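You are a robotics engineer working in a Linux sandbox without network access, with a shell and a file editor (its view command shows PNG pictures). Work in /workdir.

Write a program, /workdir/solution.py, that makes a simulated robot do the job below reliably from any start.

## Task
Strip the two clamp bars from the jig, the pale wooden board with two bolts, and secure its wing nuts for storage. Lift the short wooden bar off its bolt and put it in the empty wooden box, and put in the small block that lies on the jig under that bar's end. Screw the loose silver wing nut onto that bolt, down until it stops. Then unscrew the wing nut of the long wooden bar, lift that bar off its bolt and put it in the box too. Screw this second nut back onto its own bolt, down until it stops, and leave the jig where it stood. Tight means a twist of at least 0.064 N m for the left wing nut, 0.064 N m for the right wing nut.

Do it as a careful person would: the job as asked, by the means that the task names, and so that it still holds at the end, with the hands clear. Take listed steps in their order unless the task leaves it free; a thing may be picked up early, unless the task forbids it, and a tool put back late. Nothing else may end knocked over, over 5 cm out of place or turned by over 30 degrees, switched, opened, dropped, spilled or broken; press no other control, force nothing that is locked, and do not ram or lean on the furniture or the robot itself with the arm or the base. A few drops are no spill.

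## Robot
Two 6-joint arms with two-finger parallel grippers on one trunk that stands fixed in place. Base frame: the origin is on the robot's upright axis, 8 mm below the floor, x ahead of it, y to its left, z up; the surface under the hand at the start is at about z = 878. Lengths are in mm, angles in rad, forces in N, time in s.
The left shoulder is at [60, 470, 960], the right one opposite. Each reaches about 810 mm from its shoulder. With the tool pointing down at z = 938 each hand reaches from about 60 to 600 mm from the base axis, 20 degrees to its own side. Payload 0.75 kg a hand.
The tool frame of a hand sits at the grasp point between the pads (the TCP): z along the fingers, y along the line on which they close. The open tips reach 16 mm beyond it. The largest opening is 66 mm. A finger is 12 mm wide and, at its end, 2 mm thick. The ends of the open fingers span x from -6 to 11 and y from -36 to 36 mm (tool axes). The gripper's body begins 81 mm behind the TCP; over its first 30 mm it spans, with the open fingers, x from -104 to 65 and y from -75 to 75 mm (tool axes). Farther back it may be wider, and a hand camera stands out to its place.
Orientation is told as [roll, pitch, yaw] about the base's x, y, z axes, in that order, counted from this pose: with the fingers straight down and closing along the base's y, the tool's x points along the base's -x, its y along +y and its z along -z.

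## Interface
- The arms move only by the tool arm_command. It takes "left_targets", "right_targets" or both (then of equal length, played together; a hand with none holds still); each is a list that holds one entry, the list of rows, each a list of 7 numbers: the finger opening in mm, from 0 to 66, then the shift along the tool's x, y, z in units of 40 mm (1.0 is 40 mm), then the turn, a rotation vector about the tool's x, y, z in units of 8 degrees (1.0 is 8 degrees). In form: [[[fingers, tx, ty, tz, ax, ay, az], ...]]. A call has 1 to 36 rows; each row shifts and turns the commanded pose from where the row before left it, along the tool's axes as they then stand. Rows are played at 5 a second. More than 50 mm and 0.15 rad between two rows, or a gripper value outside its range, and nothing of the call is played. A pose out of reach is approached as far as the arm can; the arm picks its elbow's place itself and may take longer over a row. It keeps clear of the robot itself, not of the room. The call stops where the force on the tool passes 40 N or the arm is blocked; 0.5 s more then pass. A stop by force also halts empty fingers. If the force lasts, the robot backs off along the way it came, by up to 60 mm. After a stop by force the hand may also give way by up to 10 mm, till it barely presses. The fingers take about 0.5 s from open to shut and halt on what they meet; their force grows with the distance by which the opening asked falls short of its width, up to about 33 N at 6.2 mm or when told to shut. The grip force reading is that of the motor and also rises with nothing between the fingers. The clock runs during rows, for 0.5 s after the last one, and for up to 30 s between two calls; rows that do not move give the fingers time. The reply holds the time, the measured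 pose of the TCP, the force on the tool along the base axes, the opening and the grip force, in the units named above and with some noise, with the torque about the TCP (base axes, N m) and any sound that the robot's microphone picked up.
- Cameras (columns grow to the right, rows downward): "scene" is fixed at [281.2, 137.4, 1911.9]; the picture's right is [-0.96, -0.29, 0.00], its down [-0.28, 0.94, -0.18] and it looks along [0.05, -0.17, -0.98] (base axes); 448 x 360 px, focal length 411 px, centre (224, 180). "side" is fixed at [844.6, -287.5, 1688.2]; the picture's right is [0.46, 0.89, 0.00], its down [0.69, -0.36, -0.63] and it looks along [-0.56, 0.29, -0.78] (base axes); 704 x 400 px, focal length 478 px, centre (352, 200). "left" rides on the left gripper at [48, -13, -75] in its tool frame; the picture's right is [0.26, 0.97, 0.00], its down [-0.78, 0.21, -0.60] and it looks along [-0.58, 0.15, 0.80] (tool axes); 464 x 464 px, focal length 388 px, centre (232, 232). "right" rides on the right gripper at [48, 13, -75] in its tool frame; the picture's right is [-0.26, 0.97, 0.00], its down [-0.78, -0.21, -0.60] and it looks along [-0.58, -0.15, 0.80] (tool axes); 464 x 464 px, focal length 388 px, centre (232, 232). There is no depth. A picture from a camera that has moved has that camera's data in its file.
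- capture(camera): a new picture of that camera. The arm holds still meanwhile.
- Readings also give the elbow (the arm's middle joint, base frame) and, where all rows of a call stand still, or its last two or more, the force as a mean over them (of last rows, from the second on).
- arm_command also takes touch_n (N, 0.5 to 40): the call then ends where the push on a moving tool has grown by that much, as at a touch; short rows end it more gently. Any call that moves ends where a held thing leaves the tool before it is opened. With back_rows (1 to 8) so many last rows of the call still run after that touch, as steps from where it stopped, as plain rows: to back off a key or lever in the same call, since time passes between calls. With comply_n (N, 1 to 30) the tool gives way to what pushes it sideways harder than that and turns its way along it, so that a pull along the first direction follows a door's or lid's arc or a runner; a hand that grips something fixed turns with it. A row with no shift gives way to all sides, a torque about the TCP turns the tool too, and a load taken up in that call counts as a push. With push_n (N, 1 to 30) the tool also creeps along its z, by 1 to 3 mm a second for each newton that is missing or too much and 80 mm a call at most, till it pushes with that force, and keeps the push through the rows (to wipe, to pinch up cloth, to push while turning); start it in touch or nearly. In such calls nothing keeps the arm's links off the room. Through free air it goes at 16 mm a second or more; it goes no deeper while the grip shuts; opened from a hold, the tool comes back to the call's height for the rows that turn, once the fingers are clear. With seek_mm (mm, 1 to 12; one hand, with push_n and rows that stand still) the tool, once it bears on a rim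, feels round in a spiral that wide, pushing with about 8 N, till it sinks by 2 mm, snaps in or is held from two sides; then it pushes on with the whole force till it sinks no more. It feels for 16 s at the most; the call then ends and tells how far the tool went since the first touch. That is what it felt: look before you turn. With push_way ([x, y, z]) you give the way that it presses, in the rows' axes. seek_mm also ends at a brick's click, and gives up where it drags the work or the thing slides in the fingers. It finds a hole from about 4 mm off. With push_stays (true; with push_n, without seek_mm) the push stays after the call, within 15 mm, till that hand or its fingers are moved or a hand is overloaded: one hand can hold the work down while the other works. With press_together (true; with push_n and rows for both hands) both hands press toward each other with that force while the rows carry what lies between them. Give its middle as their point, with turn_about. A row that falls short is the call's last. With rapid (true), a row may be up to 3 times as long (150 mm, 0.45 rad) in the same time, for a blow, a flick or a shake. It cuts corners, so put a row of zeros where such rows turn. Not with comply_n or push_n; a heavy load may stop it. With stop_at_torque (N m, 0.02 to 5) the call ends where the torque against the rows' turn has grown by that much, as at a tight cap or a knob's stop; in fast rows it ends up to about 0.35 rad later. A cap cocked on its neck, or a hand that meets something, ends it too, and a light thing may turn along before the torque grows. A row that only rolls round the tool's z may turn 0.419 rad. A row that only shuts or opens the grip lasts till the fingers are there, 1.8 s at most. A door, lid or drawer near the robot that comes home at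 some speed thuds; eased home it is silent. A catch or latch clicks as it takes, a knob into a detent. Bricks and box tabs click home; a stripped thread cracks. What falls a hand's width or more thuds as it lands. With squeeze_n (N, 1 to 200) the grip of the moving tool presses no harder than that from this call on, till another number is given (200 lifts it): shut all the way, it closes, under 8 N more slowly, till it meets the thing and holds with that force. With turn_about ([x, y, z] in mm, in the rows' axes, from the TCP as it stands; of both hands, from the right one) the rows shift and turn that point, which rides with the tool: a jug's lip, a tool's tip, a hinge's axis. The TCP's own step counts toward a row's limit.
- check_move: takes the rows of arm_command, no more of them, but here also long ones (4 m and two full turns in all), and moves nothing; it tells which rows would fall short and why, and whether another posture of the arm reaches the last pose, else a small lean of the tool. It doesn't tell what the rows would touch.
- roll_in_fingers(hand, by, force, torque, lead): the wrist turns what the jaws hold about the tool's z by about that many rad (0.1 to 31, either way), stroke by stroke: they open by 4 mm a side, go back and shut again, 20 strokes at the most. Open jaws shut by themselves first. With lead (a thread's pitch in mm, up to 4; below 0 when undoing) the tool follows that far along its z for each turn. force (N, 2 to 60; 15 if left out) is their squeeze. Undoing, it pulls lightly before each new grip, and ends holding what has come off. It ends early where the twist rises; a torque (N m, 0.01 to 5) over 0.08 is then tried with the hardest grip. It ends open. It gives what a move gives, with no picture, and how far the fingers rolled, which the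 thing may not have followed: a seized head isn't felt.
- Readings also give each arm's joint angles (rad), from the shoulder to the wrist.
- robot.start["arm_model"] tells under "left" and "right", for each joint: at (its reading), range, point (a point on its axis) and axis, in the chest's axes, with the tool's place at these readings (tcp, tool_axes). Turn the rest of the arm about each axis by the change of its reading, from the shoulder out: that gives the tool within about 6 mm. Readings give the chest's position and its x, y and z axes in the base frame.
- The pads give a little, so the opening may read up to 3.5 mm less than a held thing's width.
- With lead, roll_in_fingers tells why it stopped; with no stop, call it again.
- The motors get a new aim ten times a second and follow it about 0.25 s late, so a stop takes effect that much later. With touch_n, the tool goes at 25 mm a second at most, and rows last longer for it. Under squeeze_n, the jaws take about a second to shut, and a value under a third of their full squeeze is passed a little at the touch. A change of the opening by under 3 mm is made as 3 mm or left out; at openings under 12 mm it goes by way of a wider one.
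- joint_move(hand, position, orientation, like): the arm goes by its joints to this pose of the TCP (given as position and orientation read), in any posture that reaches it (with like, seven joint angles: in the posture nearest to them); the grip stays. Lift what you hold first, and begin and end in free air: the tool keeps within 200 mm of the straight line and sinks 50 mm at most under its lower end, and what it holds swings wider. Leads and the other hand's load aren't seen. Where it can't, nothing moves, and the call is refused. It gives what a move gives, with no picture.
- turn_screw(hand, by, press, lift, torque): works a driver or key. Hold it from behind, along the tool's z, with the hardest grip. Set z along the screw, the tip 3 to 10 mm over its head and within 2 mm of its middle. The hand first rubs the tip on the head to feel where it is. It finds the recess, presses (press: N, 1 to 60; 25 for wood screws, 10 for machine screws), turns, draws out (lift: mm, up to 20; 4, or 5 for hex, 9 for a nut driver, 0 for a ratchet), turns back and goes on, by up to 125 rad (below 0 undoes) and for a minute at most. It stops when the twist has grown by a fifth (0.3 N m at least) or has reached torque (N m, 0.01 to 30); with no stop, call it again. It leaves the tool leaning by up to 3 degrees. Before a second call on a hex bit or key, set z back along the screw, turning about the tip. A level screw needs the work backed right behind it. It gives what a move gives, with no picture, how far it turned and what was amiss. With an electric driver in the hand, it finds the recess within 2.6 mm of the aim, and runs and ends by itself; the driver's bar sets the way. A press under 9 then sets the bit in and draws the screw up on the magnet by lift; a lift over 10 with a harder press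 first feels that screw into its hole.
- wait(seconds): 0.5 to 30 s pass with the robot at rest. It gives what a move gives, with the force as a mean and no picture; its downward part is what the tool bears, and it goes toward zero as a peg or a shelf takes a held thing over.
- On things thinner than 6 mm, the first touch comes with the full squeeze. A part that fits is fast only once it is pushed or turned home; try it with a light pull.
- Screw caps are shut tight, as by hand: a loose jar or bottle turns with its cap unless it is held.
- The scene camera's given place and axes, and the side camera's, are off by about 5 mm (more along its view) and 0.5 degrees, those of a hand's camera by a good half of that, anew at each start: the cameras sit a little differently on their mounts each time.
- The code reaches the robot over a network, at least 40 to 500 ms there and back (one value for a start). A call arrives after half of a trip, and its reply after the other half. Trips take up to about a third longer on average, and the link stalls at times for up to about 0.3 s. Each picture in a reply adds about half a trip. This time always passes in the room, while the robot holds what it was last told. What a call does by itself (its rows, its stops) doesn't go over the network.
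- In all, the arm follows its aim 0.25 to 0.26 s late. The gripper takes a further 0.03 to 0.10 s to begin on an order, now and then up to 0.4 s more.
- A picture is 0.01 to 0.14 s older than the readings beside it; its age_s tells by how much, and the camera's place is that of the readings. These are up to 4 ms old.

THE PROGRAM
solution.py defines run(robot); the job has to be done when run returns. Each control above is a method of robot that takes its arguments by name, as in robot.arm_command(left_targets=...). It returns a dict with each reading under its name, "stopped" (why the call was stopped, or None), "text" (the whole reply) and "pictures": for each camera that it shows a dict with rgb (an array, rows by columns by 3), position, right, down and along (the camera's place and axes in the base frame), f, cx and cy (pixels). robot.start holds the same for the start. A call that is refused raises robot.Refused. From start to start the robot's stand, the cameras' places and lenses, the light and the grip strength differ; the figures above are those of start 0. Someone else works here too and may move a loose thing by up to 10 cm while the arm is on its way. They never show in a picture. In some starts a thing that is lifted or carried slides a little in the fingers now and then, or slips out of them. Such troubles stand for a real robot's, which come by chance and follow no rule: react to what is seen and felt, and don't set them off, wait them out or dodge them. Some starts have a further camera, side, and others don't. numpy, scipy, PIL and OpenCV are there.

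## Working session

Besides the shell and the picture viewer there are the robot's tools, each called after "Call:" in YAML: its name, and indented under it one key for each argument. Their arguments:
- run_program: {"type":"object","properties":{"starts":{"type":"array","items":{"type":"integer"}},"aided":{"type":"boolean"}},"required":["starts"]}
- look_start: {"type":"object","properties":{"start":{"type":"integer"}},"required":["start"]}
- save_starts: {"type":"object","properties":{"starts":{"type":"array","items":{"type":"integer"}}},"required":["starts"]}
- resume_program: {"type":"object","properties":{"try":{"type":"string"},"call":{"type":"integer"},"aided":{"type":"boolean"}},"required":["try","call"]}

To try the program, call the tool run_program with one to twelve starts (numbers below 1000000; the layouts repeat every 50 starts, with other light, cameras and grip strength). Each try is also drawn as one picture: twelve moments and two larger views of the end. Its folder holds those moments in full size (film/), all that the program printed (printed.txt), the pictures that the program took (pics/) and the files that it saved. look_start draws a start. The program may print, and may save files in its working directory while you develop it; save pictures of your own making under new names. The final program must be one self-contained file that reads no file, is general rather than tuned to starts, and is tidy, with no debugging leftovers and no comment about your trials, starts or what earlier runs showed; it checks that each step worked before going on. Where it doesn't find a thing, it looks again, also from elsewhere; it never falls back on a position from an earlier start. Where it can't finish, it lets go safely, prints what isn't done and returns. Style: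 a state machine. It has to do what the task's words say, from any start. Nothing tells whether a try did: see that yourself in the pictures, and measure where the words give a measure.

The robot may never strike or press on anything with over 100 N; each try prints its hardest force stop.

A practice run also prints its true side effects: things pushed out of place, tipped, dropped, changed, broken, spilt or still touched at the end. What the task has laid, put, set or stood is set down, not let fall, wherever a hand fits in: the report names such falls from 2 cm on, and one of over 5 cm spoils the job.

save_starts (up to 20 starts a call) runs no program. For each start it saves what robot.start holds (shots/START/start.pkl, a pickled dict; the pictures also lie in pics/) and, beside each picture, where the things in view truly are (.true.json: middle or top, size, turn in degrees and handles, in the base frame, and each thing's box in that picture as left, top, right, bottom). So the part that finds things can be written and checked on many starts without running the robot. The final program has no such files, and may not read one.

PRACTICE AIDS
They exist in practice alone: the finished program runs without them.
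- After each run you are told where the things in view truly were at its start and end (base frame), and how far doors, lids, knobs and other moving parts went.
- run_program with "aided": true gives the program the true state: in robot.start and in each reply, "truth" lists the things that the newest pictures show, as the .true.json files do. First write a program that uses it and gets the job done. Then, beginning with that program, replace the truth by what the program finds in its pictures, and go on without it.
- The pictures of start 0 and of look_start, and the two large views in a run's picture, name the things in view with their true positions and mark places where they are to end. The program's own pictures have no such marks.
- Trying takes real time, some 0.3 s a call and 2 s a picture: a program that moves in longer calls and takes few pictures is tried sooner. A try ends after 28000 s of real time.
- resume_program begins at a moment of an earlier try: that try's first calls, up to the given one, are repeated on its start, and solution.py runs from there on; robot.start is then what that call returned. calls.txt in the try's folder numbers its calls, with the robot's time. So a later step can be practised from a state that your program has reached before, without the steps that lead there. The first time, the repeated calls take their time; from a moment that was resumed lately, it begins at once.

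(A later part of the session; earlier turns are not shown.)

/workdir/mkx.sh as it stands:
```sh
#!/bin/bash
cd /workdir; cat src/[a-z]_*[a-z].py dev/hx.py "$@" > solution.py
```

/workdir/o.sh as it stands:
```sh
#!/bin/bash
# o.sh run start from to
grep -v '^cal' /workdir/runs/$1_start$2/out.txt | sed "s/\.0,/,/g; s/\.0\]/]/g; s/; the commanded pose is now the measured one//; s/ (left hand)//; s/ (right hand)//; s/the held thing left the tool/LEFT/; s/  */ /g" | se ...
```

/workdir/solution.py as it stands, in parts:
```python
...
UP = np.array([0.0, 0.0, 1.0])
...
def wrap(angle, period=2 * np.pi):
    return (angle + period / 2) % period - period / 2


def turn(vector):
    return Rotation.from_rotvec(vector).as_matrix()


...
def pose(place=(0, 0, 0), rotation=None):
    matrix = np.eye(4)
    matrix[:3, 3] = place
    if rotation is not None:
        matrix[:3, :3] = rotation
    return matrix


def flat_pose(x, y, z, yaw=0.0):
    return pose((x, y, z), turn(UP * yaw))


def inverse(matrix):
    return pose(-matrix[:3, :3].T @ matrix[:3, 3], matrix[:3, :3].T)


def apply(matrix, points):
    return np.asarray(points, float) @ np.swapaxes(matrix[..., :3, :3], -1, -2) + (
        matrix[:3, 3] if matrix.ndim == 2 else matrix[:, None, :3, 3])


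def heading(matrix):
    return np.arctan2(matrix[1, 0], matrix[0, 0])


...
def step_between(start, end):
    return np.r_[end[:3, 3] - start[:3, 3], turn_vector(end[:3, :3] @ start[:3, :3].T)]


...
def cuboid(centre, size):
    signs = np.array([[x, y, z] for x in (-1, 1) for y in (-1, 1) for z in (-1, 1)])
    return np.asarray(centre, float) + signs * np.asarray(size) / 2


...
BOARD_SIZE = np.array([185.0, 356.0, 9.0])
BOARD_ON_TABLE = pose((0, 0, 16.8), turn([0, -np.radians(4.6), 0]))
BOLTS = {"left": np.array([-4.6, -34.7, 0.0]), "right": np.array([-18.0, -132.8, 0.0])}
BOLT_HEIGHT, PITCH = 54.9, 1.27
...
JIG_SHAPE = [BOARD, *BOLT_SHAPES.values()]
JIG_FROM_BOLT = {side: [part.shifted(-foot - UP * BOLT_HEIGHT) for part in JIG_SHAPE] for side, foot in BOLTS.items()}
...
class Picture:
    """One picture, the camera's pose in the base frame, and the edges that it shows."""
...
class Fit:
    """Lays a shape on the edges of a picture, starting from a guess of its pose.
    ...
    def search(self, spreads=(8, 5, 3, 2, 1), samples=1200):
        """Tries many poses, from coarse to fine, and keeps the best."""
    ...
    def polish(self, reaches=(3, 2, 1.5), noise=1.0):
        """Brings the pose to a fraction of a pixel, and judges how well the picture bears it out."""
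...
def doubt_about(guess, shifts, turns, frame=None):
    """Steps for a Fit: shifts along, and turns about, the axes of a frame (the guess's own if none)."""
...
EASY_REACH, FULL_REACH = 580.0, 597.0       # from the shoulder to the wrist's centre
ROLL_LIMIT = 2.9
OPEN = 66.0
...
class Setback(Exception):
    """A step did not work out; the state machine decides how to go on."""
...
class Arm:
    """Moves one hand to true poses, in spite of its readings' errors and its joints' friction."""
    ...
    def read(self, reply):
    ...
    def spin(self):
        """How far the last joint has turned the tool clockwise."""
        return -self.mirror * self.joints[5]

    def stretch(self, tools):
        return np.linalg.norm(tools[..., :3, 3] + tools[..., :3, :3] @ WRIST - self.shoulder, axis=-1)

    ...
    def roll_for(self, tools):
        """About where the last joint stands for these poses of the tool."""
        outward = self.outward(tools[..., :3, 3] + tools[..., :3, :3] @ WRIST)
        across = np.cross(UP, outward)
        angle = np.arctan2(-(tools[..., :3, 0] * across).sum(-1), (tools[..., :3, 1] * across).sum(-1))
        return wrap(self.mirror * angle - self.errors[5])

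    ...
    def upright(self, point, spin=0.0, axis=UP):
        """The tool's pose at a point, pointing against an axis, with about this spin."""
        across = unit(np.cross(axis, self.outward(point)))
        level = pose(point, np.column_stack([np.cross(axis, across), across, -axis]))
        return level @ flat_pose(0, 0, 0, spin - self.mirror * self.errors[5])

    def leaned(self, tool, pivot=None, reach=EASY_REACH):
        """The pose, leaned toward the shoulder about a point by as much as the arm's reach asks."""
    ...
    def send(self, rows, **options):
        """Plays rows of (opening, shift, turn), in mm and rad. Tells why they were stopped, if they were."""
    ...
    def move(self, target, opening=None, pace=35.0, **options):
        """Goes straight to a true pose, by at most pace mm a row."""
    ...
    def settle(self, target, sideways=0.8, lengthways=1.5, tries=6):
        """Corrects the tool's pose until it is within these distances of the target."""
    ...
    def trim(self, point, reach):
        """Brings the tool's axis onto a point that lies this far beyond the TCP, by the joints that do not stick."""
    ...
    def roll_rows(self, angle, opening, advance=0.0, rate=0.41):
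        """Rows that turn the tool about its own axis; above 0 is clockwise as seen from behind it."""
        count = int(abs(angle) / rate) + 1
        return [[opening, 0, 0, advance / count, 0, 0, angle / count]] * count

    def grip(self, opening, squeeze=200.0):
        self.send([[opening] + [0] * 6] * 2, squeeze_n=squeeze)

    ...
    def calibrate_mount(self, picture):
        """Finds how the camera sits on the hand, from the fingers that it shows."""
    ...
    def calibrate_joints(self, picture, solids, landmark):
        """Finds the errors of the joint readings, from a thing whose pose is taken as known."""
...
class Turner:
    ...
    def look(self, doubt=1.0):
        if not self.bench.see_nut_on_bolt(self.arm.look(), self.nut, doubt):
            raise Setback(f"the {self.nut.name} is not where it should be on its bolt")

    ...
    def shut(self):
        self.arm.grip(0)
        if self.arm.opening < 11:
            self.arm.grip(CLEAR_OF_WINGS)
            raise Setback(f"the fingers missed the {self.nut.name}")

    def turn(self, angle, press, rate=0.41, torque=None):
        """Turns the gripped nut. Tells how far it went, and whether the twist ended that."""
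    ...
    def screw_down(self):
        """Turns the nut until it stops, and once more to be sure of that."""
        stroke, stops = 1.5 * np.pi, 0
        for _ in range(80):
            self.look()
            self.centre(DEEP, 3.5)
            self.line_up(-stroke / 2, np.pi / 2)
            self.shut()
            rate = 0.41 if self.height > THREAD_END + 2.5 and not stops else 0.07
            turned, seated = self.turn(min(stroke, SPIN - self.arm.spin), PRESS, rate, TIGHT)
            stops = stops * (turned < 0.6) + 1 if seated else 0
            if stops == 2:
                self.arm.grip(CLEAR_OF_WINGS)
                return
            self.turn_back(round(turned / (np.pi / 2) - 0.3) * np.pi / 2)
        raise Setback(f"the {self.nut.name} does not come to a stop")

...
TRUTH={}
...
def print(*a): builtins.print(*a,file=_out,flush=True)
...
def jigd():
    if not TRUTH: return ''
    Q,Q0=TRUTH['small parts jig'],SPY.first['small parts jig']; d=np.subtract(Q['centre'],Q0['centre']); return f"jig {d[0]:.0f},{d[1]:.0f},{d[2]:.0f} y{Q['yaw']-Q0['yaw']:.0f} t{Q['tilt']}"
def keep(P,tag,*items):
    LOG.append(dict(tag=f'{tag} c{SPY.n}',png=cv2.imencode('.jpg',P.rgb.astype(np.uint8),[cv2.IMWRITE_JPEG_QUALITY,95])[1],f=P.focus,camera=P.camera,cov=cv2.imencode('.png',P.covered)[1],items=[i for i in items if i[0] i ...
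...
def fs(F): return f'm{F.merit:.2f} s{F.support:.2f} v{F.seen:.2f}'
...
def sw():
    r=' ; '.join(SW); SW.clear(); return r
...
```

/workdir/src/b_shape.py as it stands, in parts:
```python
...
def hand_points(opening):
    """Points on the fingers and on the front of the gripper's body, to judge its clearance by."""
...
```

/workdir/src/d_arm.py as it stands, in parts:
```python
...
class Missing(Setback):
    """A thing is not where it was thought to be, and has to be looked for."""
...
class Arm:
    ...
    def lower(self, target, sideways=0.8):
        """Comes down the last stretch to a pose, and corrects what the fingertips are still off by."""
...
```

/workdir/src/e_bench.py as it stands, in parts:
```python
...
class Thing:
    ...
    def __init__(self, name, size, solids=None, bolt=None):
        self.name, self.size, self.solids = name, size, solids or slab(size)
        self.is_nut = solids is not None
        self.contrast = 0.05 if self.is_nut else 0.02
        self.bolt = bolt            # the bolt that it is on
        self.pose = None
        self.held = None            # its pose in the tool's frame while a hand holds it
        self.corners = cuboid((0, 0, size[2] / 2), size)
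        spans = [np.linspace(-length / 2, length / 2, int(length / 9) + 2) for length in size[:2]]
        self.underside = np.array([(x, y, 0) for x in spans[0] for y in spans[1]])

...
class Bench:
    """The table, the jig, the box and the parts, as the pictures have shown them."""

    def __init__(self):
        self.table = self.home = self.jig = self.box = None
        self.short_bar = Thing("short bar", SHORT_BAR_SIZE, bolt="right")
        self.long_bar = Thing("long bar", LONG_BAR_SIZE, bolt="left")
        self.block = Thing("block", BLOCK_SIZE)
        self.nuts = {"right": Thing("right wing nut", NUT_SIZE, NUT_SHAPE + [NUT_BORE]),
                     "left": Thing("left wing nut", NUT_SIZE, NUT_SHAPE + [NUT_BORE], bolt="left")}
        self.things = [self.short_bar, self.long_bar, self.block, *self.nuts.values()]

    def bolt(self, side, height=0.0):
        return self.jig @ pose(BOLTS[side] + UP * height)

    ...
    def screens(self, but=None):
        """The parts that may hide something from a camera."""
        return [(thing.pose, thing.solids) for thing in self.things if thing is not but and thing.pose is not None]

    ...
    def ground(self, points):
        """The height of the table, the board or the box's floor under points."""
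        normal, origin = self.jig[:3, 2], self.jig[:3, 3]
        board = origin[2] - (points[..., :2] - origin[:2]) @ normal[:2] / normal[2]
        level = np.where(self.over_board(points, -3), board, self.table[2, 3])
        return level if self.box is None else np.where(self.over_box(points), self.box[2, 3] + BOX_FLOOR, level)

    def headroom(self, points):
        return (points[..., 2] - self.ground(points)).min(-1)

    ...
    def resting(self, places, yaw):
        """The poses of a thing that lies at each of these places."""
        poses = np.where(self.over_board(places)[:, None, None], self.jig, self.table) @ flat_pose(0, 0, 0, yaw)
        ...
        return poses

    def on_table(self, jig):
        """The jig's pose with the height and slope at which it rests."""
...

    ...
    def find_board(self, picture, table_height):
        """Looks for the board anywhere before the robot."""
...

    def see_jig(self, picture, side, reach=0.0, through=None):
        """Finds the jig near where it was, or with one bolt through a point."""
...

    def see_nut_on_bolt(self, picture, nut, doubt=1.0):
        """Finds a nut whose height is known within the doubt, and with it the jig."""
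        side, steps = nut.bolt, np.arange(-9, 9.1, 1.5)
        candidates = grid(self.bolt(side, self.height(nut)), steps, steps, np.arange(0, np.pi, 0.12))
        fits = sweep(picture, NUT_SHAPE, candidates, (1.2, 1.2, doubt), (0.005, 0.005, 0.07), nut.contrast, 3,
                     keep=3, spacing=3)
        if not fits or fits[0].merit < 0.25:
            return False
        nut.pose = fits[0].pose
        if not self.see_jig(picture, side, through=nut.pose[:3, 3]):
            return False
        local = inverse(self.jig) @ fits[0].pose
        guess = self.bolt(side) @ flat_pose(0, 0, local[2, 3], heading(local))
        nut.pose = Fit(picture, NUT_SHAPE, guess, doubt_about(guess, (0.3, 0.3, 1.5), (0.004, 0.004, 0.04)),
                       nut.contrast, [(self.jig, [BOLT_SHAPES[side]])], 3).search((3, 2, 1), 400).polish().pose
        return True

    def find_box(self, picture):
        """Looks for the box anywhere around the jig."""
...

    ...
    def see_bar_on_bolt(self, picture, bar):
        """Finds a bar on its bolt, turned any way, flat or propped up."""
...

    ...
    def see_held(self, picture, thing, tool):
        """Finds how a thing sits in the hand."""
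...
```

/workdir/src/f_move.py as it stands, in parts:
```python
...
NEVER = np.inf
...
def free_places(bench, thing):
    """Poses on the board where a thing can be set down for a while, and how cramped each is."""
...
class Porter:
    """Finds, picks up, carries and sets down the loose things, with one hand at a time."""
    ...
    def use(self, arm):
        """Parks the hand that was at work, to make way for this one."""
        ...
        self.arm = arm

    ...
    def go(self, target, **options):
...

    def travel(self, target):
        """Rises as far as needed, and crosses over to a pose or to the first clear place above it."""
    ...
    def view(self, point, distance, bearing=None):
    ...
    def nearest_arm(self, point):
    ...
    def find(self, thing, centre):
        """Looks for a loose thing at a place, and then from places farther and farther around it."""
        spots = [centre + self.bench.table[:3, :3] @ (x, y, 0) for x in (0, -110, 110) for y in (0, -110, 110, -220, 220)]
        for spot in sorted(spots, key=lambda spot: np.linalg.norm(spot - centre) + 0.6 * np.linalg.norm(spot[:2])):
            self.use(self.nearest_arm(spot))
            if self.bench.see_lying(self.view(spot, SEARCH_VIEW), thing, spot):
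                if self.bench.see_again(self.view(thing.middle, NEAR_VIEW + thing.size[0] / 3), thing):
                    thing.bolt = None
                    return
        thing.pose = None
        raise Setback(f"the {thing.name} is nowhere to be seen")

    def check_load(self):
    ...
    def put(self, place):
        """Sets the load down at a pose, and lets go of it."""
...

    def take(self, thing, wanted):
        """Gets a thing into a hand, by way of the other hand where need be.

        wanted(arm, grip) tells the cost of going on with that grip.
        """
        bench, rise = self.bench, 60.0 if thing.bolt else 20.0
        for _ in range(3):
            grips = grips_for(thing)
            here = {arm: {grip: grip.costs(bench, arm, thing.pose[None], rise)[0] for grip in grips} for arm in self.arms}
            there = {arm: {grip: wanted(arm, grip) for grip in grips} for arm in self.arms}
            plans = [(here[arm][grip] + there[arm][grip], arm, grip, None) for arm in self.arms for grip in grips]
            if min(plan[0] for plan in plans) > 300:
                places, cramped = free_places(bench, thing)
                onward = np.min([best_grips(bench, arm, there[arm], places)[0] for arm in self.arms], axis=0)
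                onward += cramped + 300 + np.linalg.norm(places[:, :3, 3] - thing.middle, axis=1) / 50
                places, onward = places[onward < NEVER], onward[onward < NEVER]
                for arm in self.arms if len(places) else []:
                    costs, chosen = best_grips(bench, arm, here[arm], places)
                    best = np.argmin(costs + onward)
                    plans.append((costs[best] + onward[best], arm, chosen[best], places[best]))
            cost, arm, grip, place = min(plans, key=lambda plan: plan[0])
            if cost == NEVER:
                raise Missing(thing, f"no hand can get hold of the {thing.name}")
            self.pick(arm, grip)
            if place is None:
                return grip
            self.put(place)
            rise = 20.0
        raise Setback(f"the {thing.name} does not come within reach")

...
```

```bash
cd /workdir; cat > src/g_nuts.py <<'E'

# ---------------------------------------------------------------- turning the nuts

SPIN = 2.75                 # how far the tool is turned each way at the most
CLEAR_OF_WINGS = 50.0       # the opening for turning back
NUT_IN_HAND = 21.0          # how far beyond the TCP a gripped nut's underside lies
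THREAD_TOP = 54.0           # the height at which a nut leaves the thread
PRESS = 8.0                 # how far the aim is put below a gripped nut, to keep the jig from turning
TIGHT = 0.14                # N m


class Turner:
    """Works one nut along one bolt, holding it by the tips of its wings."""

    def __init__(self, porter, side):
        self.porter, self.bench, self.side = porter, porter.bench, side
        self.nut = self.bench.nuts[side]
        self.arm = min(porter.arms, key=lambda arm: bolt_stretch(arm, self.bench.jig, side))

    @property
    def height(self):
        return self.bench.height(self.nut)

    def station(self, height, spin, offset=UP * NUT_IN_HAND):
        """The tool's pose along the bolt, with the point at this offset from the TCP at a height on its axis."""
        seat = self.bench.bolt(self.side, height)
        tool = self.arm.upright(seat[:3, 3], spin, seat[:3, 2]) @ pose(-offset)
        return self.arm.leaned(tool, apply(seat, UP * 6), FULL_REACH)

    def look(self, doubt=1.0):
        for _ in range(2):
            if self.bench.see_nut_on_bolt(self.arm.look(), self.nut, doubt):
                return
            doubt = max(doubt, 3.0)
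        raise Missing(self.nut, f"the {self.nut.name} is not where it should be on its bolt")

    def approach(self):
        """Brings the open fingers down round the nut."""
        self.porter.use(self.arm)
        self.porter.travel(self.station(BOLT_HEIGHT + 15, 0.0))
        self.arm.grip(CLEAR_OF_WINGS)
        self.porter.go(self.station(self.height + 22, 0.0), pace=15.0)
        self.look(2.0)

    def centre(self):
        """Brings the tool's axis onto the nut's, with the pads at the height of its wings."""
        arm = self.arm
        base = apply(inverse(arm.tool), self.nut.pose[:3, 3])
        slant = np.linalg.norm((arm.tool - self.station(self.height, arm.spin))[:3, 2])
        if abs(base[2] - NUT_IN_HAND) > 3 or np.hypot(*base[:2]) > 6 or slant > 0.03:
            above = self.station(self.height + 9, arm.spin)
            arm.move(above, CLEAR_OF_WINGS, pace=15.0)
            arm.settle(above, 2.5, 5.0, 2)
            arm.lower(self.station(self.height, arm.spin))
        elif np.hypot(*apply(inverse(arm.tool), self.nut.middle)[:2]) > 1.8:
            arm.trim(self.nut.middle, base[2] - 8)

    def line_up(self, spin):
        """Turns the open fingers to the wings' tips, near this spin."""
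        arm = self.arm
        tips = arm.spin + heading(inverse(arm.tool) @ self.nut.pose) + np.pi / 2
        angle = spin + wrap(tips - spin, np.pi) - arm.spin
        if abs(angle) > 0.08:
            arm.send(arm.roll_rows(angle, CLEAR_OF_WINGS))

    def shut(self):
        self.arm.grip(0)
        if self.arm.opening < 22:
            self.arm.grip(CLEAR_OF_WINGS)
            raise Setback(f"the fingers missed the {self.nut.name}")

    def press(self, depth):
        if depth > 0:
            self.arm.move(self.arm.tool @ pose(UP * depth), rest=0)
        else:
            self.arm.send([[0, 0, 0, depth, 0, 0, 0]])

    def turned(self, angle):
        self.nut.pose = self.nut.pose @ flat_pose(0, 0, -angle * PITCH / (2 * np.pi), -angle)

    def strokes(self, way, count):
        """Turns the nut by up to so many half turns: down for way 1, up for way -1."""
        arm = self.arm
        self.centre()
        self.line_up(-way * (ROLL_LIMIT - np.pi / 2))
        if way * arm.spin > SPIN - np.pi:
            angle, count = way * np.pi / 2 - arm.spin, 1
        else:
            angle = way * np.pi
        advance = max(angle, 0) * 1.2 * PITCH / (2 * np.pi)
        rows = ([[0] * 7] + arm.roll_rows(angle, 0, advance)
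                + [[CLEAR_OF_WINGS] + [0] * 6] + arm.roll_rows(-way * np.pi, CLEAR_OF_WINGS))
        if arm.send(rows * count):
            arm.grip(CLEAR_OF_WINGS)
        self.turned(angle * count)
        self.look()

    def run_to(self, goal):
        """Spins the nut along the free part of the thread."""
        way, heights = np.sign(self.height - goal), [self.height]
        while way * (self.height - goal) > 0:
            self.strokes(way, 2 if way * (self.height - goal) > PITCH else 1)
            heights.append(self.height)
            if len(heights) > 8 and way * (heights[-9] - self.height) < 2 * PITCH:
                raise Setback(f"the {self.nut.name} does not follow the thread")

    def tighten(self):
        """Turns the nut until it stops, and once more to be sure of that."""
        arm, stops = self.arm, 0
        for _ in range(16):
            self.centre()
            self.line_up(-(ROLL_LIMIT - np.pi / 2))
            self.shut()
            self.press(PRESS)
            before = arm.spin
            stopped = arm.send(arm.roll_rows(min(np.pi, SPIN - before), 0, 0.7, 0.09), stop_at_torque=TIGHT)
            if not stopped:
                self.press(-PRESS)
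            angle = arm.spin - before
            stops = stops * (angle < 0.6) + 1 if "torque" in (stopped or "") else 0
            arm.grip(CLEAR_OF_WINGS)
            self.turned(angle)
            self.look()
            if stops == 2:
                return
        raise Setback(f"the {self.nut.name} does not come to a stop")

    def loosen(self):
        """Breaks the nut free while pressing the jig down."""
        self.centre()
        self.line_up(1.0)
        self.shut()
        self.press(PRESS)
        if not self.arm.send(self.arm.roll_rows(-0.7, 0, rate=0.1)):
            self.press(-PRESS)
        self.arm.grip(CLEAR_OF_WINGS)
        self.look()

    def take_off(self):
        """Turns the nut out of the last of the thread, and lifts it away."""
        arm, bench, nut = self.arm, self.bench, self.nut
        for _ in range(8):
            self.centre()
            self.line_up(ROLL_LIMIT - np.pi / 2)
            self.shut()
            held = inverse(arm.tool) @ nut.pose
            arm.send(arm.roll_rows(-SPIN - arm.spin, 0))
            down = arm.tool
            arm.move(arm.leaned(pose(bench.jig[:3, 2] * 14) @ down, reach=FULL_REACH), pace=5.0)
            nut.pose, nut.held = arm.tool @ held, held
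            if bench.jig_stays(arm.look(), self.side):
                self.porter.load, nut.bolt = nut, None
                self.porter.check_load()
                return
            arm.lower(down, 2.0)
            nut.pose, nut.held = arm.tool @ held, None
            arm.grip(CLEAR_OF_WINGS)
            arm.send(arm.roll_rows(np.pi, CLEAR_OF_WINGS))
            self.look()
        raise Setback(f"the {nut.name} does not come off")

    def put_on(self):
        """Fetches the loose nut, sets it on the bolt and starts it on the thread."""
        arm, bench, nut, porter = self.arm, self.bench, self.nut, self.porter
        porter.take(nut, lambda hand, grip: 0.0 if hand is arm and grip.lean == 0 else NEVER)
        porter.travel(self.station(THREAD_TOP + 20, -SPIN, nut.held[:3, 3]))
        above = self.station(THREAD_TOP + 15, -SPIN, nut.held[:3, 3])
        arm.move(above, pace=10.0)
        arm.settle(above, 2.0, 4.0, 3)
        porter.check_load()
        picture = arm.look()
        if not bench.see_held(picture, nut, arm.tool) or np.hypot(*nut.held[:2, 2]) > 0.1 or abs(nut.held[0, 3]) > 3:
            raise Setback(f"the {nut.name} sits askew in the hand")
        if not bench.see_jig(picture, self.side, 9.0):
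            raise Setback(f"the {self.side} bolt is not where it should be")
        arm.lower(self.station(THREAD_TOP + 5, -SPIN, nut.held[:3, 3]), 0.5)
        porter.check_load()
        arm.lower(self.station(THREAD_TOP - 2, -SPIN, nut.held[:3, 3]), 5.0)
        arm.send(arm.roll_rows(SPIN - arm.spin, 0, 1.5, 0.3))
        nut.bolt, nut.pose = self.side, bench.bolt(self.side, THREAD_TOP - 1)
        porter.load = nut.held = None
        arm.send([[CLEAR_OF_WINGS] + [0] * 6] + arm.roll_rows(-np.pi, CLEAR_OF_WINGS))
        self.look()


def bolt_stretch(arm, jig, side):
    """How far an arm must stretch to turn a nut at the top of a bolt."""
    return arm.stretch(arm.upright(apply(jig, BOLTS[side] + UP * (THREAD_TOP + NUT_IN_HAND)), axis=jig[:3, 2]))
E
python - <<'E'
p='/workdir/src/e_bench.py'; s=open(p).read()
s=s.replace('''    def see_nut_on_bolt(''','''    def jig_stays(self, picture, side):
        """Tells whether the jig still rests on the table."""
        guess = self.bolt(side, BOLT_HEIGHT + 4)
        fit = Fit(picture, JIG_FROM_BOLT[side], guess, doubt_about(guess, (2, 2, 6), (0.02, 0.02, 0.03)), 0.05,
                  self.screens()).search().polish()
        return fit.support > 0.45 and (fit.pose - guess)[2, 3] < 1

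    def see_nut_on_bolt(''')
open(p,'w').write(s)
E
cat > src/h_job.py <<'E'

# ---------------------------------------------------------------- the job

TABLE_HEIGHT = 872.0        # roughly; the pictures tell it better
BOX_SLOTS = {"short bar": (17, -48), "block": (18, 66), "long bar": (-17, 18)}
TRIES = 5


class State(Enum):
    SURVEY = "find the jig, the bars and the box"
    STOW_SHORT_BAR = "put the short bar in the box"
    STOW_BLOCK = "put the block in the box"
    START_RIGHT_NUT = "start the loose nut on its bolt"
    TIGHTEN_RIGHT_NUT = "screw the loose nut down"
    FREE_LEFT_NUT = "unscrew the long bar's nut"
    STOW_LONG_BAR = "put the long bar in the box"
    START_LEFT_NUT = "start the second nut on its bolt"
    TIGHTEN_LEFT_NUT = "screw the second nut down"
    RESTORE_JIG = "leave the jig where it stood"
    DONE = "done"

    @property
    def following(self):
        return list(State)[list(State).index(self) + 1]


class Job:
    """The state machine. A state's action returns once its step is seen to have worked, or raises a Setback."""

    def __init__(self, robot):
        self.robot = robot
        self.bench = bench = Bench()
        self.porter = Porter(bench, [Arm(robot, "left"), Arm(robot, "right")])
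        self.actions = {
            State.SURVEY: self.survey,
            State.STOW_SHORT_BAR: lambda: self.stow(bench.short_bar),
            State.STOW_BLOCK: lambda: self.stow(bench.block),
            State.START_RIGHT_NUT: lambda: self.start_nut("right"),
            State.TIGHTEN_RIGHT_NUT: lambda: self.tighten_nut("right"),
            State.FREE_LEFT_NUT: lambda: self.free_nut("left"),
            State.STOW_LONG_BAR: lambda: self.stow(bench.long_bar),
            State.START_LEFT_NUT: lambda: self.start_nut("left"),
            State.TIGHTEN_LEFT_NUT: lambda: self.tighten_nut("left"),
            State.RESTORE_JIG: self.restore_jig,
        }

    def run(self):
        state, setbacks = State.SURVEY, Counter()
        while state is not State.DONE and setbacks[state] < TRIES:
            try:
                self.let_go()
                self.actions[state]()
                state = state.following
            except (Setback, self.robot.Refused) as trouble:
                print(f"setback while trying to {state.value}: {trouble}")
                setbacks[state] += 1
                if isinstance(trouble, Missing):
                    trouble.thing.missing = True
        self.let_go()
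        self.porter.use(None)
        while state is not State.DONE:
            print("not done:", state.value)
            state = state.following

    def let_go(self):
        """Sets down whatever a hand still holds."""
        if self.porter.load:
            self.porter.set_aside()

    def survey(self):
        bench, porter = self.bench, self.porter
        for arm in porter.arms:
            arm.move(arm.parked)
        picture = Picture(self.robot.capture(camera="scene")["pictures"]["scene"])
        jig = bench.find_board(picture, TABLE_HEIGHT)
        if jig is None:
            raise Setback("the jig is not to be seen")
        bench.table = flat_pose(*jig[:2, 3], jig[2, 3] - BOARD_ON_TABLE[2, 3], heading(jig))
        bench.home = bench.jig = jig = bench.on_table(jig)
        boxes = bench.find_box(picture)
        for arm in porter.arms[::-1]:
            porter.use(arm)
            for point, distance, slant in ((0, 0, 0), 420, 0.0), ((-10, -80, 0), 270, 0.3):
                picture = porter.view(apply(jig, point), distance, heading(jig) - arm.mirror * slant)
                if not (arm.calibrate_mount(picture) and arm.calibrate_joints(picture, JIG_SHAPE, jig)):
                    raise Setback(f"the {arm.side} hand does not see the jig")
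            if arm.side == "right" and not any(self.see_box(box) for box in boxes):
                raise Setback("the box is not to be seen")
        if not all(bench.see_bar_on_bolt(picture, bar) for bar in (bench.long_bar, bench.short_bar)):
            raise Setback("the bars are not to be seen on their bolts")
        ends = apply(bench.short_bar.pose, [(-30, 0, 0), (30, 0, 0)])
        bench.block.pose = bench.resting(ends[[np.argmax(ends[:, 2] - bench.ground(ends))]], 0.0)[0]
        bench.nuts["left"].pose = bench.bolt("left", BOLT_HEIGHT / 2)
        bench.block.missing = bench.nuts["right"].missing = True

    def see_box(self, guess):
        self.porter.use(self.porter.arms[1])
        picture = self.porter.view(apply(guess, (0, -40, 60)), 340, heading(self.bench.table) + np.pi / 2)
        return self.bench.see_box(picture, guess, 25) or self.bench.see_box(picture, guess, 110)

    def check_jig(self, side):
        bench, porter = self.bench, self.porter
        point = bench.bolt(side)[:3, 3]
        porter.use(porter.nearest_arm(point))
        for distance, reach in (270, 21), (400, 60):
            if bench.see_jig(porter.view(point, distance, heading(bench.jig) - porter.arm.mirror * 0.3), side, reach):
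                return
        raise Setback("the jig is not where it was")

    def locate(self, thing):
        if thing.missing:
            self.porter.find(thing, self.bench.bolt("right")[:3, 3] if thing.pose is None else thing.middle)
            thing.missing = False

    def stow(self, thing):
        self.check_jig("right")
        self.locate(thing)
        self.porter.stow(thing, BOX_SLOTS[thing.name])

    def start_nut(self, side):
        self.check_jig(side)
        self.locate(self.bench.nuts[side])
        turner = Turner(self.porter, side)
        turner.put_on()
        turner.run_to(THREAD_TOP - 4)

    def tighten_nut(self, side):
        turner = Turner(self.porter, side)
        turner.approach()
        turner.run_to(3.0)
        turner.tighten()

    def free_nut(self, side):
        self.check_jig(side)
        turner = Turner(self.porter, side)
        turner.approach()
        turner.loosen()
        turner.run_to(THREAD_TOP - 1)
        turner.take_off()
        self.porter.set_aside()

    def restore_jig(self):
        self.check_jig("left")


def run(robot):
    Job(robot).run()
E
python - <<'E'
p='/workdir/src/f_move.py'; s=open(p).read()
s=s.replace('''    def take(self, thing, wanted):''','''    def set_aside(self):
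        """Sets the load down on a roomy part of the board that is easy to reach."""
        arm, thing = self.arm, self.load
        places = free_places(self.bench, thing)[0]
        tools = places @ inverse(thing.held)
        room = self.bench.room(apply(tools, hand_points(OPEN)[::3]), thing)
        rim = (BOARD_SIZE[:2] / 2 - abs(apply(inverse(self.bench.jig), places[:, :3, 3])[:, :2])).min(1)
        costs = (np.linalg.norm((tools - arm.tool)[:, :3, 3], axis=1) + 30 * abs(arm.roll_for(tools))
                 - 5 * np.minimum(room, 35) - 3 * np.minimum(rim, 50) + 10 * np.maximum(arm.stretch(tools) - EASY_REACH + 15, 0))
        self.put(places[np.argmin(costs)])

    def take(self, thing, wanted):''')
s=s.replace("        spots = [centre +","        centre = np.r_[centre[:2], self.bench.ground(centre)]\n        spots = [centre +")
open(p,'w').write(s)
p='/workdir/src/e_bench.py'; s=open(p).read()
s=s.replace('''        self.corners = cuboid((0, 0, size''','''        self.missing = False        # whether it has to be looked for
        self.corners = cuboid((0, 0, size''')
open(p,'w').write(s)
E
cat > dev/dbg.py <<'E'
# ---- debug wrappers round the real job
TN={'short bar':'short hold-down bar','long bar':'long hold-down bar','block':'heel block','right wing nut':'right wing nut','left wing nut':'left wing nut'}
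KIND={'short bar':'short','long bar':'long','block':'block'}
def hook(cls,name,after=None,before=None):
    f=getattr(cls,name)
    def g(*a,**k):
        if before: before(*a,**k)
        r=f(*a,**k)
        if after: after(r,*a,**k)
        return r
    setattr(cls,name,g)
def T(): return f'{SPY.n}/{SPY.t:.0f}'
def jigT():
    Q=TRUTH['small parts jig']; y=np.radians(Q['yaw']+90); y=wrap(y,np.pi); R=turn(UP*y)@BOARD_ON_TABLE[:3,:3]; return pose(np.array(Q['centre'])-R@[0,0,18.],R)
def err(b,th):
    if not TRUTH or TN[th.name] not in TRUTH or th.pose is None: return ''
    t=TRUTH[TN[th.name]]; d=apply(WORLD[0],th.middle)-t['centre']; return f"e{d[0]:.0f},{d[1]:.0f},{d[2]:.0f} t{t['tilt']}"
WORLD=[np.eye(4)]
def kp(P,tag,b,*ths): return keep(P,tag,(b.jig,'jig'),*[(t.pose,KIND.get(t.name,'nut')) for t in ths])
def a_cal(r,arm,P,so,J):
    if TRUTH: WORLD[0]=jigT()@inverse(J)
    print('cal',keep(P,'cal',(J,'jig')),arm.side,r,np.degrees(arm.errors[:6]),arm.errors[6:])
hook(Arm,'calibrate_joints',a_cal)
for _n in('see_bar_on_bolt','see_again','see_lying'):
    hook(Bench,_n,lambda r,b,P,th,*a,_n=_n:print(' ',kp(P,_n,b,th),_n[4:],th.name,'' if r else 'NO',sw(),err(b,th)))
FITS=[None]
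hook(Fit,'polish',lambda r,*a,**k:FITS.__setitem__(0,r))
hook(Bench,'see_held',lambda r,b,P,th,tool:print(' ',kp(P,'held',b,th),'held','' if r else 'NO',fs(FITS[0]),th.held[:3,3],f'{np.degrees(th.held[0,2]):.0f}',err(b,th)))
hook(Bench,'see_box',lambda r,b,P,g,reach:print(' ',keep(P,'box',(b.box if r else g,'box')),'box','' if r else 'NO',sw(),apply(WORLD[0]@b.box,(0,0,30))-TRUTH['kit box']['centre'] if r and TRUTH else ''))
def a_jig(r,b,P,side,reach=0.,through=None):
    if through is None: print(' ',kp(P,'jig',b),'jig','' if r else 'NO',sw(),drift(b),jigd())
hook(Bench,'see_jig',a_jig)
def drift(b): d=step_between(b.home,b.jig); return f'({d[0]:.0f},{d[1]:.0f},{d[2]:.1f} y{np.degrees(d[5]):.0f})'
hook(Bench,'jig_stays',lambda r,b,P,side:print(' ',keep(P,'stays',(FITS[0].pose@pose(-BOLTS[side]-UP*BOLT_HEIGHT),'jig')),'stays',r,fs(FITS[0]),f'{(FITS[0].pose-FITS[0].guess)[2,3]+4:.1f} nut {b.height(b.nuts[side]):.1f}',jigd()))
def nutT(n):
    if not TRUTH: return ''
    N,Q=TRUTH[n.name],TRUTH['small parts jig']; return f"T{apply(inverse(jigT()),N['centre'])[2]-8:.0f} r{int(N['yaw']-Q['yaw'])%360} t{N['tilt']}"
NL=dict(k=0,ev='',all=False,h=0)
hook(Arm,'lower',before=lambda *a,**k:NL.update(ev=NL['ev']+'L')); hook(Arm,'trim',before=lambda *a,**k:NL.update(ev=NL['ev']+'t'))
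def a_nut(r,b,P,n,doubt=1.):
    NL['k']+=1; s=sw(); h=b.height(n); a=JOB.porter.arm
    if not r or NL['k']%6==0 or h>52 or h<3.5 or NL['all'] or abs(h-NL['h'])>2.5:
        print(' ',kp(P,'nut',b,n),T(),'' if r else 'NO '+s,f"h{NL['h']:.1f}>{h:.1f}",nutT(n),apply(inverse(a.tool),n.pose[:3,3]),NL['ev'][-8:],jigd() or drift(b)); NL['ev']=''
hook(Bench,'see_nut_on_bolt',a_nut,lambda b,P,n,d=1.:NL.update(h=b.height(n)))
hook(Porter,'pick',lambda r,p,arm,g:print(T(),'picked',g.thing.name,arm.side[0],g.lean,arm.opening,g.thing.held[:3,3],jigd()))
def b_rel(p):
    th=p.load; t=TRUTH.get(TN[th.name],{}); NL['z']=t.get('centre',[0,0,0])[2]; NL['th']=th
def a_rel(r,p):
    th=NL['th']; t=TRUTH.get(TN[th.name],{}); print(T(),'released; fell',NL['z']-t.get('centre',[0,0,0])[2],f'believed {p.bench.headroom(apply(th.pose,th.underside)):.1f}',err(p.bench,th),jigd())
hook(Porter,'release',a_rel,b_rel)
for _n in('stow','start_nut','tighten_nut','free_nut','restore_jig'):
    hook(Job,_n,before=lambda j,x=None,_n=_n:print('==',T(),_n,getattr(x,'name',x)))
def main(robot):
    global JOB
    JOB=Job(robot); JOB.run(); print('END',T(),jigd())
E
cat > dev/x8.py <<'E'
TRIES=2
def tighten_exp(self):
    a=self.arm
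    for k in range(9):
        self.centre(); self.line_up(-1.33); self.shut(); self.press(PRESS); y0=TRUTH['small parts jig']['yaw']; s0=a.spin
        st=a.send(a.roll_rows(min(np.pi,SPIN-s0),0,.7,.09),stop_at_torque=TIGHT)
        print('slow',T(),f'{a.spin-s0:.2f} tw{a.twist:.2f}',a.opening,nutT(self.nut),jigd())
        if not st: self.press(-PRESS)
        a.grip(50); self.turned(a.spin-s0); self.look()
        if st or abs(TRUTH['small parts jig']['yaw']-y0)>15: break
Turner.tighten=tighten_exp
E
./mkx.sh dev/dbg.py dev/x8.py; python -c "import ast;ast.parse(open('solution.py').read())"
```

```text
(no output)
```

Call:
run_program:
  starts: [11,3,30]
  aided: true

```text
start 11: the program ran to its end; ended at 869 s after 390 calls; force stops 0; side effects: jig was pushed out of place; hold down was dragged, not carried; picture: runs/017_start11/film.png
truly, at the start (base frame, mm): short hold-down bar middle [366.0, -13.0, 897.0], turned -29.0 degrees; kit box top [411.0, -208.0, 868.0], turned -88.0 degrees; heel block middle [381.0, -39.0, 886.0], turned -58.0 degrees; small parts jig middle [378.0, 121.0, 898.0], turned -88.0 degrees; long hold-down bar middle [371.0, 89.0, 885.0], turned -34.0 degrees; left wing nut middle [373.0, 86.0, 914.0], turned -88.0 degrees; right wing nut middle [278.0, -112.0, 871.0], turned -88.0 degrees; kit box middle [411.0, -208.0, 893.0], turned -88.0 degrees; pine offcut middle [558.0, -274.0, 870.0], turned -123.0 degrees; pine offcut middle [565.0, -318.0, 870.0], turned -7.0 degrees; pine offcut middle [558.0, -364.0, 870.0], turned -132.0 degrees
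truly, at the end (base frame, mm): short hold-down bar middle [420.0, -277.0, 874.0], turned 5.0 degrees; kit box top [410.0, -231.0, 868.0], turned -85.0 degrees; heel block middle [419.0, -169.0, 875.0], turned -175.0 degrees; small parts jig middle [456.0, 10.0, 898.0], turned -166.0 degrees; long hold-down bar middle [423.0, 10.0, 885.0], turned -112.0 degrees; kit box middle [410.0, -231.0, 893.0], turned -85.0 degrees; pine offcut middle [558.0, -364.0, 870.0], turned -132.0 degrees; pine offcut middle [565.0, -318.0, 870.0], turned -7.0 degrees; pine offcut middle [558.0, -274.0, 870.0], turned -123.0 degrees; sanding block middle [572.0, -543.0, 878.0], turned -80.0 degrees; right wing nut middle [322.0, -4.0, 898.0], turned 64.0 degrees; left wing nut middle [421.0, 8.0, 914.0], turned -166.0 degrees

start 3: the program ran to its end; ended at 690 s after 302 calls; force stops 0; side effects: jig was pushed out of place; hold down was dragged, not carried; picture: runs/017_start3/film.png
truly, at the start (base frame, mm): short hold-down bar middle [323.0, 41.0, 897.0], turned -31.0 degrees; kit box top [361.0, -155.0, 868.0], turned -90.0 degrees; heel block middle [337.0, 15.0, 886.0], turned -60.0 degrees; small parts jig middle [339.0, 175.0, 897.0], turned -90.0 degrees; long hold-down bar middle [331.0, 143.0, 885.0], turned -36.0 degrees; left wing nut middle [333.0, 140.0, 913.0], turned -90.0 degrees; kit box middle [361.0, -155.0, 893.0], turned -90.0 degrees; right wing nut middle [231.0, -55.0, 871.0], turned -90.0 degrees; pine offcut middle [505.0, -226.0, 870.0], turned -125.0 degrees; pine offcut middle [511.0, -271.0, 870.0], turned -9.0 degrees; pine offcut middle [502.0, -316.0, 870.0], turned -133.0 degrees
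truly, at the end (base frame, mm): short hold-down bar middle [366.0, -228.0, 874.0], turned -179.0 degrees; kit box top [359.0, -182.0, 868.0], turned -88.0 degrees; heel block middle [362.0, -114.0, 875.0], turned -88.0 degrees; small parts jig middle [432.0, 83.0, 897.0], turned -161.0 degrees; long hold-down bar middle [400.0, 78.0, 885.0], turned -111.0 degrees; kit box middle [359.0, -182.0, 893.0], turned -88.0 degrees; pine offcut middle [502.0, -316.0, 870.0], turned -133.0 degrees; pine offcut middle [511.0, -271.0, 870.0], turned -9.0 degrees; sanding block middle [510.0, -496.0, 878.0], turned -82.0 degrees; pine offcut middle [505.0, -226.0, 870.0], turned -125.0 degrees; right wing nut middle [300.0, 58.0, 909.0], turned -173.0 degrees; left wing nut middle [398.0, 77.0, 913.0], turned -161.0 degrees

start 30: the program ran to its end; ended at 72 s after 40 calls; force stops 0; side effects: none; picture: runs/017_start30/film.png
truly, at the start (base frame, mm): short hold-down bar middle [387.0, 101.0, 904.0], turned -25.0 degrees; kit box top [448.0, -90.0, 875.0], turned -84.0 degrees; heel block middle [404.0, 77.0, 894.0], turned -53.0 degrees; small parts jig middle [388.0, 236.0, 905.0], turned -84.0 degrees; long hold-down bar middle [384.0, 203.0, 892.0], turned -30.0 degrees; left wing nut middle [386.0, 201.0, 921.0], turned -84.0 degrees; right wing nut middle [307.0, -5.0, 878.0], turned -84.0 degrees; kit box middle [448.0, -90.0, 900.0], turned -84.0 degrees; pine offcut middle [599.0, -143.0, 878.0], turned -119.0 degrees; pine offcut middle [610.0, -187.0, 878.0], turned -2.0 degrees; pine offcut middle [606.0, -233.0, 878.0], turned -127.0 degrees
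truly, at the end (base frame, mm): short hold-down bar middle [379.0, 89.0, 905.0], turned 44.0 degrees; kit box top [448.0, -90.0, 875.0], turned -84.0 degrees; heel block middle [407.0, 98.0, 896.0], turned 1.0 degrees; small parts jig middle [313.0, 206.0, 905.0], turned -54.0 degrees; long hold-down bar middle [326.0, 175.0, 892.0], turned -2.0 degrees; left wing nut middle [329.0, 174.0, 921.0], turned -54.0 degrees; kit box middle [448.0, -90.0, 900.0], turned -84.0 degrees; pine offcut middle [606.0, -233.0, 878.0], turned -127.0 degrees; sanding block middle [635.0, -411.0, 885.0], turned -76.0 degrees; right wing nut middle [307.0, -5.0, 878.0], turned -84.0 degrees; pine offcut middle [610.0, -187.0, 878.0], turned -2.0 degrees; pine offcut middle [599.0, -143.0, 878.0], turned -119.0 degrees
```

```bash
cd /workdir; ./o.sh 017 11 1 85 140; echo; ./o.sh 017 30 1 20 140
```

```text
 2 box m0.63 s0.90 v1.00 ; m0.43 s0.78 v0.79 ; m0.57 s0.78 v1.00 [-1.5 0.6 0.1]
 5 bar_on_bolt long bar m0.53 s0.70 v0.81 e8,-4,-3 t5
 6 bar_on_bolt short bar m0.53 s0.85 v1.00 e-0,0,4 t11
== 14/35 stow short bar
 7 jig m0.23 s0.90 v0.35 (0,-0,-0.4 y-0) jig 0,0,0 y0 t5
 8 again short bar m0.43 s0.79 v0.89 e-0,-1,3 t11
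 9 again short bar m0.46 s0.93 v0.67 e0,-2,1 t11
27/54 picked short bar l 0.0 26.9 [ 1.1 0. 15.8] jig 0,-1,0 y0 t5
 10 held m0.43 s0.92 v0.63 [ 1. -0.1 14.9] 0 e-0,-1,0 t5
34/63 released; fell 1.0 believed 1.3 e0,-4,2 t5 jig 0,2,0 y0 t5
 11 again short bar m0.56 s0.85 v1.00 e1,-0,1 t5
 12 again short bar m0.53 s0.85 v0.83 e3,-0,-0 t5
47/84 picked short bar r 0.0 26.9 [-0.2 0. 20.3] jig 0,2,0 y0 t5
 13 held m0.41 s0.91 v0.67 [-1. -0.7 20.2] -0 e1,0,-1 t2
54/95 released; fell 2.0 believed 0.1 e2,-0,1 t0 jig 0,2,0 y0 t5
 14 again short bar m0.80 s0.97 v1.00 e-1,0,1 t0
== 58/102 stow block
 15 jig m0.35 s0.93 v0.51 (-0,2,-0.0 y0) jig 0,2,0 y0 t5
 16 lying block m0.59 s0.85 v1.00 e0,0,0 t5
 17 again block m0.64 s0.95 v1.00 e0,0,0 t5
 18 again block m0.72 s0.94 v1.00 e1,1,-0 t5
 19 again block m0.58 s0.74 v1.00 e1,1,-0 t5
72/124 picked block r 0.0 19.8 [-0.6 0. 17.4] jig 0,2,0 y0 t5
 20 held m0.36 s0.85 v0.54 [-0.6 0.1 17.7] -2 e0,1,1 t1
79/137 released; fell 1.0 believed 1.2 e1,1,1 t0 jig 0,2,0 y0 t5
 21 again block m0.78 s0.98 v1.00 e-0,1,1 t0
== 83/144 start_nut right
 22 jig m0.38 s0.96 v0.53 (-0,2,-0.0 y0) jig 0,2,0 y0 t5
 23 lying right wing nut NO m0.16 s0.36 v1.00 
 24 lying right wing nut NO m0.29 s0.72 v0.65 
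 25 lying right wing nut NO m0.31 s0.40 v1.00 
 26 lying right wing nut m0.41 s0.71 v1.00 e-0,1,1 t0
 27 again right wing nut m0.43 s0.76 v1.00 e0,0,1 t0
 28 again right wing nut m0.46 s0.74 v1.00 e-0,1,1 t0
 29 again right wing nut m0.42 s0.61 v1.00 e-0,1,1 t0
107/184 picked right wing nut r 0.0 28.2 [ 0. 0. 18.6] jig 0,2,0 y0 t5
 30 held m0.45 s0.66 v0.87 [-0.7 0.1 18.6] -0 e1,1,1 t5
 31 jig m0.11 s0.87 v0.17 (0,3,-0.4 y0) jig 0,2,0 y0 t5
 32 120/209 h53.0>53.0 T53 r245 t5 [-1.5 -0.5 9.4] LLLtLttL jig 2,5,0 y0 t5
 33 126/220 h52.6>52.5 T52 r156 t5 [-1. -0.8 21.7] Ltt jig 2,5,0 y0 t5
 ! 128 228.2 ['stopped in row 23: LEFT']
 34 130/230 h51.3>52.2 T52 r330 t5 [ 3.9 0.1 22.7] jig 2,3,0 y0 t5
 35 141/256 h50.1>50.0 T50 r158 t5 [-0.9 0.7 22.8] tt jig -1,1,0 y0 t5
== 141/256 tighten_nut right
 36 174/328 h46.6>46.4 T46 r154 t5 [-0.5 1.8 25.5] LttLttLt jig -8,0,0 y-1 t5
 37 211/409 h41.7>41.7 T41 r200 t5 [-0.1 0.3 19.7] tLtLttLL jig -12,4,0 y-2 t5
 38 237/486 h35.2>35.6 T35 r208 t5 [-2.5 2. 25.1] LttLt jig -20,12,0 y-1 t5
 39 264/556 h30.8>30.6 T30 r329 t5 [-0.7 1. 23.1] LtLtttt jig -31,14,0 y-2 t5
 40 289/623 h25.4>25.8 T25 r356 t5 [-1.8 0.7 15.9] Ltt jig 7,1,0 y-21 t5
 41 327/699 h21.8>21.2 T20 r0 t5 [-0.8 -0.8 20.3] LttLLttt jig 27,-17,0 y-35 t5
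 42 347/755 h18.1>18.1 T17 r12 t5 [-0.3 0.3 22.2] tt jig 30,-22,0 y-40 t5
 ! 371 818.6 ['stopped in row 22: LEFT']
 43 373/820 h13.4>14.3 T14 r351 t5 [ 4.8 0. 20. ] Ltt jig 26,-22,0 y-37 t5
 44 380/845 NO m0.41 s0.53 v1.00 ; m0.03 s0.37 v0.13 h12.2>12.9 T12 r230 t5 [ 3.7 9.9 21.9] t jig 78,-111,0 y-78 t5
 45 381/845 NO m0.41 s0.51 v1.00 ; m0.03 s0.36 v0.13 h12.9>13.2 T12 r230 t5 [ 3.8 9.9 21.6] jig 78,-111,0 y-78 t5
setback while trying to screw the loose nut down: the right wing nut is not where it should be on its bolt
== 381/845 tighten_nut right
 46 387/862 NO m0.29 s0.42 v1.00 ; m0.03 s0.21 v0.24 h13.2>14.0 T12 r230 t5 [-10.8 2.9 42.8] jig 78,-111,0 y-78 t5
 47 388/862 NO m0.30 s0.43 v1.00 ; m0.03 s0.21 v0.24 h14.0>14.0 T12 r230 t5 [-10.8 2.9 42.8] jig 78,-111,0 y-78 t5
setback while trying to screw the loose nut down: the right wing nut is not where it should be on its bolt
not done: screw the loose nut down
not done: unscrew the long bar's nut
not done: put the long bar in the box
not done: start the second nut on its bolt
not done: screw the second nut down
not done: leave the jig where it stood
END 390/869 jig 78,-111,0 y-78 t5

 2 box m0.51 s0.82 v0.87 ; m0.46 s0.74 v1.00 ; m0.48 s0.69 v0.99 [-4.6 0.2 -1.9]
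 5 bar_on_bolt long bar m0.55 s0.72 v0.83 e4,-1,-3 t5
 6 bar_on_bolt short bar m0.55 s0.87 v1.00 e0,-1,-2 t11
== 14/33 stow short bar
 7 jig m0.24 s0.92 v0.35 (-0,0,0.0 y0) jig 0,0,0 y0 t5
 8 again short bar m0.48 s0.81 v0.88 e-0,1,-1 t11
 9 again short bar m0.49 s0.90 v0.68 e-1,0,1 t11
 ! 28 52.3 ['stopped in row 8: LEFT']
setback while trying to put the short bar in the box: the short bar slipped out of the hand
== 29/53 stow short bar
 ! 32 58.3 ['heard: thud']
 10 jig m0.25 s0.94 v0.35 (-75,-29,-0.3 y30) jig -75,-30,0 y30 t5
 11 lying short bar NO m0.53 s0.42 v1.00 e-4,-2,22 t13
 12 lying short bar m0.29 s0.54 v0.84 e-114,5,-29 t13
 13 again short bar m0.34 s0.54 v0.99 e-114,5,-29 t13
setback while trying to put the short bar in the box: no hand can get hold of the short bar
not done: put the short bar in the box
not done: put the block in the box
not done: start the loose nut on its bolt
not done: screw the loose nut down
```

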